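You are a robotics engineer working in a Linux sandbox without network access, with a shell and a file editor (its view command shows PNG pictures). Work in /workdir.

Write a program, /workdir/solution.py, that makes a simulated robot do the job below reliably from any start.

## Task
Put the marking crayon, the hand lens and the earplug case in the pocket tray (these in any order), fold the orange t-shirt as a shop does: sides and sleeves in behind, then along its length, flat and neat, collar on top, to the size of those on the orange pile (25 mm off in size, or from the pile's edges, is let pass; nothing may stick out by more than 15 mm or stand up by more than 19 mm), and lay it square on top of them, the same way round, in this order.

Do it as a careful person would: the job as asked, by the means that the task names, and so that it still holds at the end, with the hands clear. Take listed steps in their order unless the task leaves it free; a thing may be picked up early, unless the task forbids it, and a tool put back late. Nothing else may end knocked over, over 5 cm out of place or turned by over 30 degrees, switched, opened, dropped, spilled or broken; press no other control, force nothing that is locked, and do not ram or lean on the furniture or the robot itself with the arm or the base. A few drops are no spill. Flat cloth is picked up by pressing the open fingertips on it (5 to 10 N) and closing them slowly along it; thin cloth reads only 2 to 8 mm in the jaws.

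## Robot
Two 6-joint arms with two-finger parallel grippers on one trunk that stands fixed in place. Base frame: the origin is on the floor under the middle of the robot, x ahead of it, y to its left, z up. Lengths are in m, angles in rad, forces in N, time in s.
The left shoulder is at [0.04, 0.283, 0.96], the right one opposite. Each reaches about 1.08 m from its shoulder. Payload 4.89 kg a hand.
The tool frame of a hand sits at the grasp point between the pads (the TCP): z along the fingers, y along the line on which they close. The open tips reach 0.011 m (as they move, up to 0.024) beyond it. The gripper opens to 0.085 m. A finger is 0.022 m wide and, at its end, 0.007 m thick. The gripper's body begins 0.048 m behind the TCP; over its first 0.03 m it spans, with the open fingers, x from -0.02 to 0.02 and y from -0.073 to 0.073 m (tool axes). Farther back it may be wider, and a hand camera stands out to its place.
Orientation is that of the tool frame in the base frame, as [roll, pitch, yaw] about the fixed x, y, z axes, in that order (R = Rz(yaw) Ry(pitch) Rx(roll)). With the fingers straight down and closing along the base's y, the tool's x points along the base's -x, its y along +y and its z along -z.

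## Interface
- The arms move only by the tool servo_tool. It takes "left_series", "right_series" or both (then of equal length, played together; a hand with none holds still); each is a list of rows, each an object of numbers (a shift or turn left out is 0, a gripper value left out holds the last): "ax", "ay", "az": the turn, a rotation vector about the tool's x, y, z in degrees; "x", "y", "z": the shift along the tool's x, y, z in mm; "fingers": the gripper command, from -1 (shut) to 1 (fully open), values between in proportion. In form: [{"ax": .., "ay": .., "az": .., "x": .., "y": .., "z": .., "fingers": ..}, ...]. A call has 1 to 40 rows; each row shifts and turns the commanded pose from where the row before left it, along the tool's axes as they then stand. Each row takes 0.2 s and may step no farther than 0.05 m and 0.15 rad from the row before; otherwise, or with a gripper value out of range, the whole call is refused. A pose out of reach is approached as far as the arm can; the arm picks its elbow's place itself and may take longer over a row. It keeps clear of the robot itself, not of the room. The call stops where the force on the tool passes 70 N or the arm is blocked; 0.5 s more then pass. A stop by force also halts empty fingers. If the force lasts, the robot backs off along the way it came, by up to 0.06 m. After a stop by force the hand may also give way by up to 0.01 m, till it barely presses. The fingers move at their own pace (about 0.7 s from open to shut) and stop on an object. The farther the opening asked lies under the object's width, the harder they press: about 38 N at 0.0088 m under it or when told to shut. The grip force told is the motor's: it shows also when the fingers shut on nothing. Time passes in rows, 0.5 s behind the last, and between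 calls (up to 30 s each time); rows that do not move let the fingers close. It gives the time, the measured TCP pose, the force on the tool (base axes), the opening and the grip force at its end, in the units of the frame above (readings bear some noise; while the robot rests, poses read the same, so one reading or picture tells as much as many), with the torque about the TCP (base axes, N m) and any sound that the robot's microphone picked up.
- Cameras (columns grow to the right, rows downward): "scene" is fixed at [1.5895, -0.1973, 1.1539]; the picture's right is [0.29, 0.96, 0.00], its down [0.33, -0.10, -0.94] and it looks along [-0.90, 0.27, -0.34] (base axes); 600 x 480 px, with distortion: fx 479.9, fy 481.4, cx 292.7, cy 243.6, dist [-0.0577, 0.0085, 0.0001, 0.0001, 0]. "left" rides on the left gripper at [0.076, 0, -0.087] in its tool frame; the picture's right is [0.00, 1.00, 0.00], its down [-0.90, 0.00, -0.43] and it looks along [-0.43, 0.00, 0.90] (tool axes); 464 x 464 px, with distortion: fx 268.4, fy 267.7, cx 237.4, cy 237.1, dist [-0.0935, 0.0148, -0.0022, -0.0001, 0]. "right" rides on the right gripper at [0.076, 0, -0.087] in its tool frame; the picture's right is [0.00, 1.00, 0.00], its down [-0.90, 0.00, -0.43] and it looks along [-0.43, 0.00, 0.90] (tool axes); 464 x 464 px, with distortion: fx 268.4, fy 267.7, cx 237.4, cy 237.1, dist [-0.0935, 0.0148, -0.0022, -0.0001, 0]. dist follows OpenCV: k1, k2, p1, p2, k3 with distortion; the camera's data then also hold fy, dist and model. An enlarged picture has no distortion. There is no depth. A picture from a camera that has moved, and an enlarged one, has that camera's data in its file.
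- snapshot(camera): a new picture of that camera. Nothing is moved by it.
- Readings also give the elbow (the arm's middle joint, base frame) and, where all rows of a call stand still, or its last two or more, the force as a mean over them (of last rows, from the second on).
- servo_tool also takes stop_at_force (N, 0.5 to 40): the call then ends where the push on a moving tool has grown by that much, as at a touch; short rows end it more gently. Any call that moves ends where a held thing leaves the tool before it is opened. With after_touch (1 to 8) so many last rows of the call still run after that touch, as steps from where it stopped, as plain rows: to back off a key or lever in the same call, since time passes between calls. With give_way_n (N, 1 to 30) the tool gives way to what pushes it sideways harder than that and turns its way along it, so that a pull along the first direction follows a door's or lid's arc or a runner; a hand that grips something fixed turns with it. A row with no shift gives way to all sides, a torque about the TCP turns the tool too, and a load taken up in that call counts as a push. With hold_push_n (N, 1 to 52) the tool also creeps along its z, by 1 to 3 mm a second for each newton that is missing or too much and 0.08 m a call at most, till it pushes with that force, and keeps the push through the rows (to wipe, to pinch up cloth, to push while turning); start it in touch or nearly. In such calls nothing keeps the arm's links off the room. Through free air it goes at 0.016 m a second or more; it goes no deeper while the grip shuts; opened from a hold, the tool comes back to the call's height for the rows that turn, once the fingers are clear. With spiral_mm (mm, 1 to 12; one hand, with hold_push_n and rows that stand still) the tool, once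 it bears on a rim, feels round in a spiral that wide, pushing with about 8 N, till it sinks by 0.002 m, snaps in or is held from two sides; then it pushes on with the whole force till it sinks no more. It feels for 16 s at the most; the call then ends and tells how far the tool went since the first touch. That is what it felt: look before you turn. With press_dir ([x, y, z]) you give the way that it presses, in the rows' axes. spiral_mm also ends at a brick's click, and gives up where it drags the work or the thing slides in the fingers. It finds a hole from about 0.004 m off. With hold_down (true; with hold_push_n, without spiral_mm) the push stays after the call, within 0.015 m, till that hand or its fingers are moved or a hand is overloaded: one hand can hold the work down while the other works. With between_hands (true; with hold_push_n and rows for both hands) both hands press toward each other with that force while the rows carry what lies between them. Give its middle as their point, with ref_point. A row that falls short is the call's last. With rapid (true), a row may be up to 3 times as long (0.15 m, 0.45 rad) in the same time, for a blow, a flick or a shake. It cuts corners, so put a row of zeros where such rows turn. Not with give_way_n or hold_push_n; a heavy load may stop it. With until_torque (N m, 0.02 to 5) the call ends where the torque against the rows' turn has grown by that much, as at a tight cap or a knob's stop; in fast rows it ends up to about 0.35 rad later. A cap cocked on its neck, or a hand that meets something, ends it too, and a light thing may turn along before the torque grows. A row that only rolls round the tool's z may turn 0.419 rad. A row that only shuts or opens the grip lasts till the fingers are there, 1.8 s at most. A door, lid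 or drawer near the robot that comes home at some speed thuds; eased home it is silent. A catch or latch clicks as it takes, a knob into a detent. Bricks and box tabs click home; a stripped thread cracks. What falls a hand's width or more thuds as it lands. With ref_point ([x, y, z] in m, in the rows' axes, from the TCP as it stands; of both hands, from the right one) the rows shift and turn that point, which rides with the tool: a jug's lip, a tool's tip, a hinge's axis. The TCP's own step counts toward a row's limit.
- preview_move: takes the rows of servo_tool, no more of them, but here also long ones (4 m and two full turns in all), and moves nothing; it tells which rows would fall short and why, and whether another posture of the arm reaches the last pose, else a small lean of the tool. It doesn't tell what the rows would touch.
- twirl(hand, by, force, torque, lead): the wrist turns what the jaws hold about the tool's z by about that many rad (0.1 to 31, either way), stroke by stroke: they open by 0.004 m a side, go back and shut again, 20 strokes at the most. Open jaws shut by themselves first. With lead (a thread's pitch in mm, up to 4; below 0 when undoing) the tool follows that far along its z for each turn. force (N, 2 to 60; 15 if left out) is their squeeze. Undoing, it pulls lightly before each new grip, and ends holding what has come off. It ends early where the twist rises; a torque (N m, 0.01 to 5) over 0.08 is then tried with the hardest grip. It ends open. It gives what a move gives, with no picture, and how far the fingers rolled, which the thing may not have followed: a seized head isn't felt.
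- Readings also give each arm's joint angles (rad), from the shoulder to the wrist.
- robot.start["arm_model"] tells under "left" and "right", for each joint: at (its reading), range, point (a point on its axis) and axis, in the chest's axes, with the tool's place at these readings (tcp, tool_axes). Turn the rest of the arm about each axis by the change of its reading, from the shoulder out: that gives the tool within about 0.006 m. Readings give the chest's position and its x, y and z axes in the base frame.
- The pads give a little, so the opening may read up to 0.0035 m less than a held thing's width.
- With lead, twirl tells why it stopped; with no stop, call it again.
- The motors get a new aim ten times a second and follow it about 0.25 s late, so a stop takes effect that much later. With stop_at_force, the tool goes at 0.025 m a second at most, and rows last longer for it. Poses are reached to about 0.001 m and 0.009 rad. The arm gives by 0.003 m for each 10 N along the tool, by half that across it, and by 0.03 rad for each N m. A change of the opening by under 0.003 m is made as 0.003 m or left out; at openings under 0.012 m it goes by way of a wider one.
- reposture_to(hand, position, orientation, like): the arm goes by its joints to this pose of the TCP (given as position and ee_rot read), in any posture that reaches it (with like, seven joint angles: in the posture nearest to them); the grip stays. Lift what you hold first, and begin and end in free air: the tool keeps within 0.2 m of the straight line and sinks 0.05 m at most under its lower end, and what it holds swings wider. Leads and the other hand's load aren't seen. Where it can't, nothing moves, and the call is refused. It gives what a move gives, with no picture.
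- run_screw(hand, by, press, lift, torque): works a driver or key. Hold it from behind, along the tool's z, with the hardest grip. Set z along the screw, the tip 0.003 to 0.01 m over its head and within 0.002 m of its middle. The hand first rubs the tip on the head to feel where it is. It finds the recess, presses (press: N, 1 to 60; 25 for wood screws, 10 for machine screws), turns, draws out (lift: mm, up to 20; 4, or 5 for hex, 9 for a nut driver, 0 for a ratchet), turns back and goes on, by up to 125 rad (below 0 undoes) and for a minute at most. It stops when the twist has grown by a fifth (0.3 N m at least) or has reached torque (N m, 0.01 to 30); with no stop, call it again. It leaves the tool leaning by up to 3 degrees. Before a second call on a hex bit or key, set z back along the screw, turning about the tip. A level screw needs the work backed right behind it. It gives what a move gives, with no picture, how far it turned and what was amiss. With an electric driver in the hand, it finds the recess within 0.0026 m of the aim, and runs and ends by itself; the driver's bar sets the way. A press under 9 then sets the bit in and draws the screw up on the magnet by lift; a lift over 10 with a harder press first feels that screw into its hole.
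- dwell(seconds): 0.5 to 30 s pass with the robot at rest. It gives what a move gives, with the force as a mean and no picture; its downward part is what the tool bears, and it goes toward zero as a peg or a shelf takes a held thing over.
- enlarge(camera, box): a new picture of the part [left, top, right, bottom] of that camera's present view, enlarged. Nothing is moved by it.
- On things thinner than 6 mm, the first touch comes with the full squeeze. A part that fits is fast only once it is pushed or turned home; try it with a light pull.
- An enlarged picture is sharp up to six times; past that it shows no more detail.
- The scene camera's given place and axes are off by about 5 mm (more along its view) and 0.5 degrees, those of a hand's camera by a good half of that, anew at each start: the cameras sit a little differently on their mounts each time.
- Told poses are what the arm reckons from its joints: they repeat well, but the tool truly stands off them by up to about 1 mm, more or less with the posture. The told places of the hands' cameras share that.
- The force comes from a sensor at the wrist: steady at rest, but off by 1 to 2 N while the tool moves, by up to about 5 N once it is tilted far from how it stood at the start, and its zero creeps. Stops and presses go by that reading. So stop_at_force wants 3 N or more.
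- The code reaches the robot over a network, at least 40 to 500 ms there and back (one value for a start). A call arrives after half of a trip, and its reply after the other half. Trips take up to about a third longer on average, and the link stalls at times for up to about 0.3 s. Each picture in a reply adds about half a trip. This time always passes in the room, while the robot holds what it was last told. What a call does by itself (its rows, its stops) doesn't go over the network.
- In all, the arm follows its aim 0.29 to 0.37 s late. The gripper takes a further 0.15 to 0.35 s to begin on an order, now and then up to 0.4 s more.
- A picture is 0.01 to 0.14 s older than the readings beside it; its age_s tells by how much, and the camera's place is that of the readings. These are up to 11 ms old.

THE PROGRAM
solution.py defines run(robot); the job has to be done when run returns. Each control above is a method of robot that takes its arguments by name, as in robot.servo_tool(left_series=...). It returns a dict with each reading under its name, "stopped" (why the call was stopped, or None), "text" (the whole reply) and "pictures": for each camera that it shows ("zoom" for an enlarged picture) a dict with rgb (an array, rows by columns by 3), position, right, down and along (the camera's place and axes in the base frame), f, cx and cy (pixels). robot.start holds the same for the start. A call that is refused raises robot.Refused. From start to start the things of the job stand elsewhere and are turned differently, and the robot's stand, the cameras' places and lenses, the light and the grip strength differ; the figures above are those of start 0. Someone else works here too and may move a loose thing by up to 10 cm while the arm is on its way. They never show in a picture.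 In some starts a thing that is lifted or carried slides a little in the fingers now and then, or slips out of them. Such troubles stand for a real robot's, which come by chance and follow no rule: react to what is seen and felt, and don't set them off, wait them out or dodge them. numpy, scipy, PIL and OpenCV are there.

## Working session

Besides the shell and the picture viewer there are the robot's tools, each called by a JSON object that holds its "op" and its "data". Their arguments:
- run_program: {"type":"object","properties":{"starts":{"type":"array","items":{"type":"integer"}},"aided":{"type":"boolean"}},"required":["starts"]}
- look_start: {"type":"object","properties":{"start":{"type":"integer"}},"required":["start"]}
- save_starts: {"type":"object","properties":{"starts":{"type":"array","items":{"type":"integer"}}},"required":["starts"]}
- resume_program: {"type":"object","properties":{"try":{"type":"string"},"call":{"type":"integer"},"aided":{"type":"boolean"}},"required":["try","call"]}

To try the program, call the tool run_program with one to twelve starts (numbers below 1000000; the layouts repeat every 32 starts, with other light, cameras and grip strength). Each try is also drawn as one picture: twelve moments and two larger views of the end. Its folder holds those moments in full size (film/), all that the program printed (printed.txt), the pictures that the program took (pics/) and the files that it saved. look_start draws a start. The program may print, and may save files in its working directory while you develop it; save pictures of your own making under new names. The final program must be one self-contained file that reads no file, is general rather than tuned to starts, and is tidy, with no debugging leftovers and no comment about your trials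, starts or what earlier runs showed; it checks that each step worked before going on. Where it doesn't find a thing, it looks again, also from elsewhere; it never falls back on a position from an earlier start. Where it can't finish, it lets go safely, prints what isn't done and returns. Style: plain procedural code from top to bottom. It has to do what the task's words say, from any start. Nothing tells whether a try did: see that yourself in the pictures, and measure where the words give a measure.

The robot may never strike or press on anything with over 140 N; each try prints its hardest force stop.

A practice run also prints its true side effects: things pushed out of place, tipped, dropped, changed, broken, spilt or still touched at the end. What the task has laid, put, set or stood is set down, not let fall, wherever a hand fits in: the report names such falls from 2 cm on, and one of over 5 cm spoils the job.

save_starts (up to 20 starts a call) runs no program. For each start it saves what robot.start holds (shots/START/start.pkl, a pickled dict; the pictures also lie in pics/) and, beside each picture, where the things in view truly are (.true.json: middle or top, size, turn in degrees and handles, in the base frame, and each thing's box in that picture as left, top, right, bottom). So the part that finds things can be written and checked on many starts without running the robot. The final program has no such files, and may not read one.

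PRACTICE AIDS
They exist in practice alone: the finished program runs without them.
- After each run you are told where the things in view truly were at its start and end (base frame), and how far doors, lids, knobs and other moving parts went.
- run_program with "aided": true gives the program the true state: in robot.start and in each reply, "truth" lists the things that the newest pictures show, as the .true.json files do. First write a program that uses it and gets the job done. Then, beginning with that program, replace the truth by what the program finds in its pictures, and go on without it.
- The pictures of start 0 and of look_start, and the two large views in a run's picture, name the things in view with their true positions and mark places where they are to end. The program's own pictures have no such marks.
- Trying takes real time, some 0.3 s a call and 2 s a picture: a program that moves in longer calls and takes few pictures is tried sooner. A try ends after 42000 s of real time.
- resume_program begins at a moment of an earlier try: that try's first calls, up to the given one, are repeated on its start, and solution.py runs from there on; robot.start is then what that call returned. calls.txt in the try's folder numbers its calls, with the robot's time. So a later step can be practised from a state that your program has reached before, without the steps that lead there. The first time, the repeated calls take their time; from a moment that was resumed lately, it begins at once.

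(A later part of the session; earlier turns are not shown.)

```bash
cd /workdir; cat src/d_cloth.py
```

```text
# ---------------------------------------------------------------- making room


def look_over(xy, hand=None):
    """A picture from high over a spot, with the other hand out of the way."""
    hand = hand or ("left" if xy[1] > 0.08 else "right")
    travel({hand: look_down(hand, xy[1], min(xy[0] - 0.13, 0.8)), OTHER[hand]: parking(OTHER[hand])},
           {hand: FULL_GAP for hand in HANDS})
    return picture(hand)


def tray_side():
    return corners_of(state["tray"])[:, 1].min()


def pile_side():
    return corners_of(state["pile"])[:, 1].max()


def look_at_tray(expected):
    for shift in OTHER_VIEWS:
        tray = find_tray(look_over(expected + np.multiply(shift, 0.5), "left"))
        log("tray", tray)  #DBG
        if tray:
            state["tray"] = tray
            return
    raise Trouble("the tray cannot be made out")


def look_at_pile(expected, beside=None):
    for shift in OTHER_VIEWS:
        pile = find_pile(look_over(expected + np.multiply(shift, 0.5), "right"), expected, beside)
        log("pile", pile)  #DBG
        if pile:
            state["pile"] = pile
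            return
    raise Trouble("the pile cannot be made out")


def draw_tray(goal):
    """Slides the tray sideways toward a spot, with the shut fingers inside its leading wall."""
    for _ in range(3):
        tray = state["tray"]
        distance = (goal - tray["centre"]) @ unit(tray["heading"] + 90)
        if abs(distance) < 0.015:
            return
        way = np.sign(distance) * unit(tray["heading"] + 90)
        inner = tray["centre"] + (tray["width"] / 2 - 0.024) * way
        poses = [tips_at("left", spot, 0.013, tray["heading"]) for spot in (inner, inner + (abs(distance) + 0.01) * way)]
        if any(pose is None for pose in poses):
            return
        travel({"left": leaned("left", raised(poses[0], 0.03))}, {"left": 0.0})
        if not move({"left": [poses[0]]}, 0.005, stop_at_force=4):
            move({"left": [poses[1], shifted(poses[1], -0.006 * way)]}, 0.012)
        log("tray drawn", st())  #DBG
        move({"left": [leaned("left", raised(where("left"), 0.05))]}, 0.025)
        look_at_tray(goal)


def draw_pile(goal, beside=None):
    """Slides the bare pile to a spot, with the open fingertips pressed on its middle."""
    for _ in range(3):
        centre = state["pile"]["centre"]
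        distance = np.linalg.norm(goal - centre)
        if distance < 0.015:
            return
        poses = [level_tips("right", spot, PILE_HEIGHT + 0.008, 0, FULL_GAP) for spot in (centre, goal)]
        if any(pose is None for pose in poses):
            raise Trouble("the pile is out of reach")
        lean = max((pose[4:] for pose in poses), key=np.linalg.norm)
        travel({"left": parking("left")})
        travel({"right": level_tips("right", centre, PILE_HEIGHT + 0.008, 0, FULL_GAP, lean)}, {"right": FULL_GAP})
        play({"right": [where("right")] * 6}, hold_push_n=9)
        move({"right": [shifted(where("right"), (goal - centre) * (1 + 0.005 / distance))]}, 0.02, hold_push_n=9)
        log("drawn", st())  #DBG
        look_at_pile(goal, beside)


def push_pile(home):
    """Pushes the pile back to where it stood, with the open fingertips against its foot."""
    for _ in range(8):
        pile = state["pile"]
        error = turned(home["centre"] - pile["centre"], -home["heading"])
        if error[0] < 0.012 and abs(error[1]) < 0.02:
            return
        sideways = abs(error[1]) >= max(0.02, 0.3 * error[0])
        face = 90 * np.sign(error[1]) if sideways else 0
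        local = turned(error, -face)
        local[1] = np.clip(local[1], -0.25 * local[0], 0.25 * local[0])
        way, depth = home["heading"] + face, state["size"][int(sideways)] / 2
        step = turned(local, way)
        touch = pile["centre"] - turned([depth + 0.008, depth * local[1] / local[0]], way)
        spots = (touch - 0.045 * unit(way), touch + step)
        poses = [tips_at("right", spot, 0.003, way, 8 * unit(way), FULL_GAP, way, 24) for spot in spots]
        log("push", error)  #DBG
        if any(pose is None for pose in poses):
            return
        travel({"right": raised(poses[0], 0.03)}, {"right": FULL_GAP})
        if not move({"right": [poses[0]]}, 0.005, stop_at_force=6):
            move({"right": [poses[1]]}, 0.02)
        log("pushed", st())  #DBG
        move({"right": [shifted(where("right"), -0.04 * unit(way), 0.01)]})
        look_at_pile(pile["centre"] + step)


def make_room():
    """Slides the tray, and if need be the pile, aside, so that the spread shirt fits where both hands reach it."""
    tray, room = state["tray"], SHIRT_LENGTH + 0.01
    hem = np.clip(pile_side() + room, 0.21, 0.36)
    shift = min(hem + 0.06 - tray_side(), state["ends"][1] - 0.075 - tray["centre"][1], 0.16)
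    if shift > 0.02:
        way = unit(tray["heading"] + 90)
        draw_tray(tray["centre"] + way * shift / way[1])
    hem = min(hem, tray_side() - 0.05)
    shift = min(pile_side() + room - hem, state["pile"]["centre"][1] - state["ends"][0] - 0.075)
    log("room", hem, shift, state["ends"])  #DBG
    if shift > 0.015:
        draw_pile(state["pile"]["centre"] - [0, shift])
    state["hem"] = min(max(hem, pile_side() + room - 0.01), tray_side() - 0.035)


# ---------------------------------------------------------------- handling cloth
# Both hands hold the cloth along a line. A stage of that line is [x, y, height of its middle, half its
# length, heading from the right hand to the left, height of the left hand over the middle, extra lean
# of the left hand (2) and of the right (2)].


def stage(centre, height, half, direction=90.0, tilt=0.0, leans=(0.0, 0.0, 0.0, 0.0)):
    return np.r_[centre, height, half, direction, tilt, leans]


def stage_between(left, right):
    """The stage with the fingertips at these two points (x, y, height)."""
    line = np.subtract(left, right)
    middle = np.add(left, right) / 2
    return stage(middle[:2], middle[2], np.linalg.norm(line[:2]) / 2, wrap(heading(line) - 90) + 90, line[2] / 2)


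def pinch_pose(hand, spot, yaw, gap, height=0.008, lean=(0.0, 0.0)):
    """The open fingertips on a spot; the jaws are turned a little where the hand would not reach otherwise."""
    toward = np.sign(wrap(outward_of(hand, spot) - yaw, 180))
    poses = (level_tips(hand, spot, height, yaw + toward * twist, gap, lean) for twist in (0, 12, 24, 36))
    pose = next((pose for pose in poses if pose is not None), None)
    if pose is None:
        raise Trouble("the cloth lies out of reach")
    return pose


def pinch(poses, gaps, press):
    """Presses the open fingertips on the cloth, shuts them along it and lifts it a little."""
    log("pinch", {h: np.round(p, 3).tolist() for h, p in poses.items()})  #DBG
    shut = {hand: 0.0 for hand in poses}
    travel({hand: leaned(hand, raised(pose, 0.05)) for hand, pose in poses.items()}, gaps)
    move({hand: [pose] for hand, pose in poses.items()}, 0.025)
    if press:
        play({hand: [where(hand)] * 4 for hand in poses}, hold_push_n=press)
    log("down", st())  #DBG
    if max(gaps.values()) > 0.06:
        play({hand: [where(hand)] * 2 for hand in poses}, shut, hold_push_n=press)
    else:
        set_gaps(shut)
    log("shut", st())  #DBG
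    play({hand: [raised(where(hand), rise) for rise in (0.008, 0.02)] for hand in poses})
    log("held", st())  #DBG
    weak = [hand for hand in poses if reading(hand, "grip_force") < 8]
    if weak:
        play({hand: [raised(where(hand), rise) for rise in (0.001, 0.002, 0.003, 0.004)] for hand in weak},
             {hand: [0.0034, 0.0034, 0.0, 0.0] for hand in weak})
        log("again", st())  #DBG
    if not all(grips_something(hand) for hand in poses):
        raise Trouble("the cloth was not caught")


def take_line(spots, yaws, gaps, heights=(0.008, 0.008), leans=((0, 0), (0, 0)), press=9):
    """Pinches up the cloth at two spots (left, right) and returns that hold."""
    poses = {hand: pinch_pose(hand, *rest) for hand, *rest in zip(HANDS, spots, yaws, gaps, heights, leans)}
    pinch(poses, dict(zip(HANDS, gaps)), press)
    at = stage_between(*[np.r_[spot, where(hand)[2] - poses[hand][2] + height] for hand, spot, height in zip(HANDS, spots, heights)])
    return dict(stage=at, twist=[poses[hand][3] - at[4] for hand in HANDS], lean=[turned(poses[hand][4:], -at[4]) for hand in HANDS])


def hold_poses(hold, at):
    poses = {}
    for i, hand in enumerate(HANDS):
        xy = at[:2] + SIDE[hand] * at[3] * unit(at[4])
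        lean = turned(hold["lean"][i], at[4]) + at[6 + 2 * i:8 + 2 * i]
        poses[hand] = tips_at(hand, xy, at[2] + SIDE[hand] * at[5], hold["twist"][i] + at[4], lean)
    return poses


def can_hold(hold, at):
    return all(pose is not None for pose in hold_poses(hold, at).values())


def carry(hold, stages, step=0.042):
    """Takes the held line through the stages."""
    way, before = [], hold["stage"]
    for goal in stages:
        count = max(1, int(np.ceil(max(np.linalg.norm((goal - before)[:3]) / step, abs(goal[4] - before[4]) / 6))))
        way += [before + (goal - before) * (i + 1) / count for i in range(count)]
        before = goal
    poses = [hold_poses(hold, at) for at in way]
    if any(pose is None for pair in poses for pose in pair.values()):
        log("UNREACHABLE", np.array(stages))  #DBG
        raise Trouble("the cloth would have to be carried out of reach")
    stopped = move({hand: [pair[hand] for pair in poses] for hand in HANDS}, 0.0495)
    if stopped or not all(grips_something(hand) for hand in HANDS):
        raise Trouble("the cloth slipped or the hands were stopped")
    hold["stage"] = way[-1]


def pull_taut(hold):
    """Moves the hands apart, in ever smaller steps, until the cloth between them draws."""
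    for _ in range(10):
        at = hold["stage"].copy()
        pull = (reading("right", "wrist_force") - reading("left", "wrist_force"))[:2] @ unit(at[4]) / 2
        log("taut", at[3] * 2, pull)  #DBG
        if pull > 1.2 or 2 * at[3] > SHIRT_LENGTH - 0.06:
            return
        at[3] += np.clip((0.31 - at[3]) / 3, 0.006, 0.018)
        carry(hold, [at])


def let_go(wipe=(0.0, 0.0), rise=0.004, hands=HANDS):
    """Opens the hands and draws them off the cloth: along it, which unrolls what was pinched up, and then upward."""
    play({hand: [raised(where(hand), up) for up in (0.0005, 0.001, 0.0015, 0.002)] for hand in hands},
         {hand: 0.03 for hand in hands})
    ways = {}
    for hand in hands:
        options = [leaned(hand, shifted(where(hand), np.multiply(wipe, share), rise)) for share in (1, 0.8, 0.6, 0.4, 0)]
        end = next((pose for pose in options if reachable(hand, pose)), options[-1])
        ways[hand] = [end, leaned(hand, raised(end, 0.05))]
    move(ways, 0.03)


def trail(hand):
    """Lifts the cloth that one hand holds high over the table and lays it out toward that hand's side."""
    start, x, y = where(hand), state["edge"] + 0.24, state["hem"] - SHIRT_LENGTH / 2
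    path = ((start[:2], 0.58), ((x, y - 0.12 * SIDE[hand]), 0.58), ((x, y + 0.2 * SIDE[hand]), 0.14), ((x, y + 0.28 * SIDE[hand]), 0.07))
    move({hand: [leaned(hand, make_pose(xy, TABLE + height, start[3])) for xy, height in path]})


def lay_down():
    """After a mishap, lowers whatever the hands still hold onto the table and lets go of it."""
    holding = [hand for hand in HANDS if grips_something(hand)]
    for hand in HANDS:
        if hand not in holding:
            move({hand: [leaned(hand, raised(where(hand), 0.06))]}, gaps={hand: FULL_GAP})
            travel({hand: parking(hand)})
    if not holding:
        return
    middle = np.mean([where(hand) for hand in holding], 0)
    if middle[2] > TABLE + 0.13 and len(holding) == 1 and "hem" in state:
        trail(holding[0])
    elif middle[2] > TABLE + 0.13 or middle[0] < state["edge"]:
        step = np.array([state["edge"] + 0.32 - middle[0], 0.0])
        for share, z in ((0.6, max(middle[2], TABLE + 0.1)), (0.4, TABLE + 0.085)):
            move({hand: [leaned(hand, at_height(shifted(where(hand), share * step), z))] for hand in holding})
    move({hand: [leaned(hand, at_height(where(hand), TABLE + 0.036))] for hand in holding}, 0.005, stop_at_force=6)
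    let_go(hands=holding)


def draw_over_edge(hold):
    """Stretches the hanging shirt, lowers it before the table and draws it flat over the table's edge."""
    pull_taut(hold)
    film(state["tag"] + "hang")  #DBG
    edge, left = state["edge"], state["hem"] - 0.018
    half = min(hold["stage"][3], (left - pile_side() - 0.035) / 2)
    y, far = left - half, min(edge + 0.49, 1.075)
    while not can_hold(hold, stage((far + 0.035, y), 0.008, half)) and far > edge + 0.3:
        far -= 0.005
    carry(hold, [stage((edge - 0.12, y), 0.1, half), stage((edge + 0.02, y), 0.05, half),
                 stage((edge + 0.27, y), 0.025, half), stage((far, y), 0.008, half)], 0.048)
    log("laid", where("left"), where("right"))  #DBG
    let_go((0.02, 0.0))


def turn_over(spots, way):
    """Hangs the shirt from two spots along its length, so that what lies nearer falls behind, and lays its other face up."""
    hold = take_line(spots, (way - 180, way), (0.05, 0.05))
    x, half, edge = hold["stage"][0], hold["stage"][3], state["edge"]
    y = state["hem"] - 0.018 - half
    carry(hold, [stage((x + 0.05, y), 0.15, half), stage((x + 0.05, y), 0.42, half), stage((edge - 0.12, y), 0.48, half + 0.008)], 0.048)
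    draw_over_edge(hold)


# ---------------------------------------------------------------- measuring the shirt
# The shirt lies along y, its hem to the left and its collar to the right.


def look_at_shirt(y, height=0.006):
    for shift in OTHER_VIEWS:
        shirt = find_shirt([look_over(np.add([state["edge"] + 0.2, y], shift))], height)
        film(state["tag"])  #DBG
        if shirt:
            return shirt
    raise Trouble("the shirt cannot be found")


def near_side(points):
    """The side of the body that is nearest to the robot: the heading of its normal and its offset."""
    hem = points[:, 1].max()
    return edge_line(points, 180, 0.05 - hem, 0.37 - hem)


def first_fold_line(shirt):
    """The near fold line of a shirt that lies face up: along its length, at a set distance from the print."""
    points, ink = shirt["points"], shirt["ink"]
    low, high = -ink[:, 0].max(), -ink[:, 0].min()
    ways = near_side(points)[0] - 90, edge_line(ink, 90, low + 0.015, high - 0.01)[0], edge_line(points, 90, low, high + 0.1)[0]
    way = np.median(ways)
    log("ways", np.array(ways))  #DBG
    return way + 90, np.percentile(ink @ unit(way + 90), 99.5) + (state["size"][1] - PRINT_WIDTH) / 2


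def lies_face_up(shirt):
    """Whether the shirt lies spread with its print up, its near side straight and its near shoulder not tucked under."""
    if shirt["ink"] is None or shirt["area"] < 0.2:
        return False
    normal, offset = first_fold_line(shirt)
    ends = ends_of(shirt["points"], normal, offset, 0.0)
    along, across = turned(shirt["points"], 90 - normal).T
    ink = turned(shirt["ink"], 90 - normal)
    flaps = [across[np.abs(along.max() - back - along) < 0.02].max() - offset for back in (0.1, 0.2, 0.3)]
    tuck = PRINT_TO_SHOULDER - np.percentile(ink[:, 0], 99) + ends[1] @ unit(normal - 90)
    log("face up?", shirt["area"], normal, np.array(flaps), "tuck", tuck, "ink", np.ptp(ink[:, 1]), np.array(ends))  #DBG
    return (abs(normal - 180) < 22 and 0.05 < min(flaps) and max(flaps) < 0.15 and tuck < 0.03
            and np.ptp(ink[:, 1]) > 0.65 * PRINT_WIDTH and min(end[0] for end in ends) > state["edge"] + 0.03)


def open_side(shirt):
    """The far fold (heading of its normal, offset), the body's widths from it, and the points of the open sleeve."""
    points = shirt["points"]
    top, hem = points[:, 1].min(), points[:, 1].max()
    way, far = edge_line(points, 0, top + 0.08, hem - 0.04)
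    depth = far - points @ unit(way)
    widths = np.array([depth[np.abs(hem - back - points[:, 1]) < 0.02].max(initial=0) for back in (0.05, 0.15, 0.25, 0.33)])
    return way, far, widths, points[(depth > widths.max() + 0.012) & (points[:, 1] < top + 0.3)]


def has_one_side_in(shirt):
    widths, sleeve = open_side(shirt)[2:]
    log("one side?", shirt["ink"] is None, widths, len(sleeve))  #DBG
    return shirt["ink"] is None and 0.34 < widths.min() and widths.max() < 0.425 and np.ptp(widths) < 0.04 and len(sleeve) > 400


def strip_of(shirt):
    """The shirt with its sides in, as a rectangle from collar to hem, and how far its sides stray from that."""
    points = shirt["points"]
    low, high = points[:, 1].min() + 0.07, points[:, 1].max() - 0.03
    near, far = edge_line(points, 180, -high, -low), edge_line(points, 0, low, high)
    way = (near[0] - 180 + far[0]) / 2 + 90
    along, across = turned(points, -way).T
    slices = [across[np.abs(along - place) < 0.01] for place in np.arange(along.min() + 0.05, along.max() - 0.02, 0.02)]
    sides = np.array([(part.min(), part.max()) for part in slices if len(part)])
    typical = np.median(sides, 0)
    off_middle = np.abs(across - typical.mean())
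    ends = along[off_middle < 0.095].min(), along[off_middle < 0.035].max()
    strip = dict(centre=turned([np.mean(ends), typical.mean()], way), heading=way, length=ends[1] - ends[0],
                 width=typical[1] - typical[0], stray=np.abs(sides - typical).max(), points=points)
    log("strip", {k: np.round(v, 3).tolist() for k, v in strip.items() if k != "points"}, np.round((sides - typical) * 1000).astype(int).T.tolist())  #DBG
    return strip


def is_folded(shirt, shortest, longest):
    strip = strip_of(shirt)
    return shortest < strip["length"] < longest and abs(strip["width"] - state["size"][1]) < 0.04 and strip["stray"] < 0.03


def progress_of(shirt, last):
    """How many steps of the fold the shirt shows: one more than before, as many as before, or none."""
    tests = {1: lies_face_up, 2: has_one_side_in,
             3: lambda seen: is_folded(seen, 0.63, 0.74), 4: lambda seen: is_folded(seen, 0.33, 0.44)}
    for done in (last + 1, last):
        try:
            if done in tests and tests[done](shirt):
                return done
        except Trouble:
            continue
    return 0


# ---------------------------------------------------------------- folding


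def open_heap(points):
    """Lifts the heap by the hem corner at its left end and the shoulder near its right end, and draws it flat."""
    middle, edge = points.mean(0), state["edge"]
    axis = heading(np.linalg.svd(points - middle, full_matrices=False)[2][0]) % 180
    local = turned(points - middle, -axis)
    along, reach = local[:, 0].min() + 0.105, local @ unit(-35)
    corner = local[reach > reach.max() - 0.025].mean(0)
    shoulder = along, local[np.abs(local[:, 0] - along) < 0.006, 1].max() - 0.05
    height = max(0.016 - 0.006 * state["heap_tries"], 0.004)
    state["heap_tries"] += 1
    hold = take_line(middle + turned([corner, shoulder], axis), (axis - 180, axis - 90), (0.03, 0.04), (0.003, height), press=0)
    state["heap_tries"] = None
    hold["twist"] = [-180.0, -90.0]
    lifted, half, y = hold["stage"] + 0.13 * np.eye(10)[2], hold["stage"][3] + 0.025, state["hem"] - SHIRT_LENGTH / 2
    carry(hold, [lifted, stage((edge + 0.04, y), 0.5, half - 0.005), stage((edge - 0.13, y), 0.46, half)], 0.048)
    draw_over_edge(hold)


def draw_out(points):
    """Lifts a shirt that lies short by its right end and lays it out at full length."""
    spot = points[points[:, 1] < points[:, 1].min() + 0.012]
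    spot = spot[np.argmin(np.abs(spot[:, 0] - max(np.median(spot[:, 0]), state["edge"] + 0.03)))] + [0, 0.008]
    travel({"left": parking("left")})
    pinch({"right": pinch_pose("right", spot, 0, 0.045)}, {"right": 0.045}, 9)
    trail("right")
    lay_down()


def spread(shirt):
    """One step toward a shirt that lies flat and face up. Each time it is turned over, its far side hangs out."""
    points = shirt["points"]
    if state["heap_tries"] is not None and shirt["area"] < 0.14:
        return open_heap(points)
    if np.ptp(points[:, 1]) < 0.48:
        return draw_out(points)
    normal, offset = near_side(points)
    if abs(normal - 180) < 22:
        for inset in np.arange(0.025, 0.16, 0.01):
            spots = ends_of(points, normal, offset - inset, 0.018)
            if min(spots[0][0], spots[1][0]) > state["edge"] + 0.03 and spots[0][1] - spots[1][1] > 0.44:
                return turn_over(spots, normal - 90)
    points = points[points[:, 0] > state["edge"] + 0.012]
    return turn_over([points[np.argmax(points @ unit(way))] - 0.025 * unit(way) for way in (135, 245)], 90)


def fold_first_side(shirt):
    """Turns the shirt face down about its near fold line, which leaves that side folded in."""
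    normal, offset = first_fold_line(shirt)
    turn_over(ends_of(shirt["points"], normal, offset, 0.018), normal - 90)


def fold_second_side(shirt):
    """Takes the open side by its hem corner and its cuff, draws the shirt to the table's edge and folds that side over."""
    edge, gap = state["edge"], 0.036
    way, far, widths, sleeve = open_side(shirt)
    corner = ends_of(shirt["points"], way, far - widths[0] + 0.015, 0.02)[1]
    upper, lower = [sleeve[np.argmax(sleeve @ unit(way + angle))] for angle in (195, 100)]
    cuff = upper + 0.15 * (lower - upper) + 0.024 * unit(heading(lower - upper) - 90)
    if cuff[0] < edge + 0.028:
        cuff = ends_of(sleeve, 0, edge + 0.028, 0.026)[0]
    local = turned([corner, cuff], -way)
    radii = far - (state["size"][1] + np.array([-0.012, 0.002])) - local[:, 0] - gap / 2
    ys = local[:, 1] - local[0, 1] + corner[1]
    log("second", way, far, upper, lower, radii)  #DBG
    hold = take_line((corner, cuff), (way - 90, way + 90), (gap, gap))

    def arc(angle):
        c, s = unit(angle)
        return stage_between(*[(edge + 0.017 - radius * c, y, 0.016 + 0.75 * radius * s) for radius, y in zip(radii, ys)])

    carry(hold, [arc(0)], 0.025)
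    carry(hold, [arc(angle) for angle in range(12, 181, 12)])
    film("Claid")  #DBG
    let_go((V["cwipe"], 0.0), V["crise"])


def find_collar_end(start, way, expected):
    """Where the strip's collar end and its middle now lie, along and across a line through start."""
    view = top_view([picture("right")], 0.01)
    along, across = np.moveaxis(turned(view["xy"] - start, -way), -1, 0)
    part = coloured(view, "orange") & (np.abs(along - expected) < 0.14) & (np.abs(across) < 0.2)
    found = blobs(view, opened(view, part & ~hidden_by(view, state["pile"], PILE_HEIGHT, 0.01), 0.006), 0.002)
    if not found:
        raise Trouble("the collar cannot be made out")
    collar = along[found[0] & (np.abs(across) < 0.095)].min(initial=expected + 0.14)
    sides = across[found[0] & (np.abs(along - collar - 0.065) < 0.012)]
    log("collar", expected, collar, sides.min(), sides.max(), start)  #DBG
    whole = len(sides) and abs(np.ptp(sides) - state["size"][1]) < 0.03
    return collar, (sides.min() + sides.max()) / 2 if whole else 0.0


def fold_length(shirt):
    """Takes the hem, draws the strip to where both hands reach its collar, and folds the hem over onto the shoulders."""
    strip = strip_of(shirt)
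    length, way, gap, inset = state["size"][0] + 0.02, strip["heading"], 0.055, 0.018
    along, across = turned(strip["points"] - strip["centre"], -way).T
    sides = across[np.abs(strip["length"] / 2 - 0.05 - along) < 0.015]
    spots = [spot_of(strip, strip["length"] / 2 - inset, place) for place in (sides.min() + 0.026, sides.max() - 0.026)]
    hold = take_line(spots, (way - 90, way - 90), (gap, gap), leans=((0, 0), 30 * unit(way - 90)), press=10)
    start, half = hold["stage"][:2], hold["stage"][3]
    state["strip_length"] = strip["length"]

    def at(along, height, apart=0.0, aside=0.0):
        return stage(start + turned([along, aside], way), height, half, way - 90, leans=apart * np.array([0, -12, -8, 30]))

    free = strip["length"] - inset - gap / 2 - length
    collar, lift = min(tray_side() - 0.035 - length, -0.12) - start[1], 0.22 - start[1]
    carry(hold, [at(-0.04, 0.14, 0.6), at(lift, strip["length"] + 0.05 - lift + collar, 1)], 0.035)
    film("Dlift")  #DBG
    carry(hold, [at(collar + length - 0.03, free, 1), at(collar + 0.19, 0.17)], 0.035)
    state["tag"] = "Dlook"  #DBG
    collar, middle = find_collar_end(start, way, collar)
    end, aside = collar + length - free + 0.02, middle + 0.005
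    carry(hold, [at(end + 0.04, 0.075, 0, aside), at(end, V["dh"], 0, aside)], 0.03)
    film("Dlaid")  #DBG
    let_go(-V["dwipe"] * unit(way), 0.0)


def bring_pile(packet):
    """Slides the pile beside the folded shirt, where both hands reach over it."""
    look_at_pile(state["pile"]["centre"], packet)
    pile = state["pile"]
    y = packet["points"][:, 1].min() - 0.04 - (pile_side() - pile["centre"][1])
    for x in np.arange(min(state["edge"] + 0.2, pile["centre"][0]), state["edge"] + 0.09, -0.01):
        corner = np.array([x, y]) + turned([pile["length"] / 2 - 0.03, pile["width"] / 2 - 0.026], pile["heading"])
        if tips_at("left", corner, PILE_HEIGHT + 0.01, pile["heading"] - 90, 30 * unit(pile["heading"] - 90), most=4) is not None:
            break
    draw_pile(np.array([x, y]), packet)


def stack(shirt):
    """Takes the folded shirt by shoulders and hem, turns it in the air, and lays it face up on the pile."""
    packet = strip_of(shirt)
    bring_pile(packet)
    state["tag"] = "P"  #DBG
    packet = strip_of(look_at_shirt(packet["centre"][1], 0.012))
    way, length, pile = packet["heading"], packet["length"], state["pile"]
    depth = np.clip(2 * length - state["strip_length"] + 0.044, 0.108, 0.14)
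    hang, half, tip = length - depth, packet["width"] / 2 - 0.028, 5 * unit(way)
    spots = [spot_of(packet, depth - (FULL_GAP + length) / 2, side * half) for side in (1, -1)]
    hold = take_line(spots, (way - 90, way - 90), (FULL_GAP, FULL_GAP), leans=(tip + 30 * unit(way - 90), tip), press=10)
    start = hold["stage"][:2]

    def over_table(along, height):
        return stage(start + along * unit(way), height, half, way + 90, leans=(-4, -16, 0, 0))

    def over_pile(along, height):
        return stage(spot_of(pile, along + 0.021 - length / 2), PILE_HEIGHT + height, half, pile["heading"] + 90.5)

    log("hang", hang, length, depth)  #DBG
    carry(hold, [over_table(0.04, 0.14), over_table(0.1, hang + 0.1)], 0.035)
    film("Elift")  #DBG
    carry(hold, [over_pile(-0.025 - V["drag"], hang + 0.06)], 0.03)
    film("Ehang")  #DBG
    carry(hold, [over_pile(-0.02 - V["drag"], hang - 0.025), over_pile(hang - 0.09 - V["drag"], 0.11),
                 over_pile(hang - 0.03 - V["drag"], 0.05), over_pile(hang - 0.003, 0.018)], 0.028)
    film("Elaid")  #DBG
    let_go(0.1 * unit(pile["heading"]))
    state["pile_height"] = PILE_HEIGHT + 0.015


def fold_shirt():
    """Works through the steps of the fold. After each, the shirt as it then lies decides what comes next."""
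    make_room()
    steps, done = (spread, fold_first_side, fold_second_side, fold_length, stack), -1
    y, state["heap_tries"] = (pile_side() + tray_side()) / 2, 0
    for _ in range(16):
        state["tag"] = "HABCDD"[done + 1]; state["tag"] += "r" * sum(t == state["tag"] for t in state.setdefault("tags", [])); state["tags"].append(state["tag"][0])  #DBG
        shirt = look_at_shirt(y)
        done = progress_of(shirt, done)
        log("STEP", done, "area", shirt["area"])  #DBG
        if time.time() - state["t0"] > V["cap"] + 900 * done: break  #DBG
        state["tag"] = "ABCDE"[done]  #DBG
        try:
            if done == 0 and state["hem"] - pile_side() < SHIRT_LENGTH - 0.06:
                make_room()
            steps[done](shirt)
            if steps[done] is stack:
                return
        except Trouble as trouble:
            print("Trying again:", trouble)
            log("TROUBLE", trouble, st()); film("T%d" % state["n"])  #DBG
            lay_down()
        y = 0.06 if done >= 3 else state["hem"] - SHIRT_LENGTH / 2
    raise Trouble("the shirt could not be folded")
```

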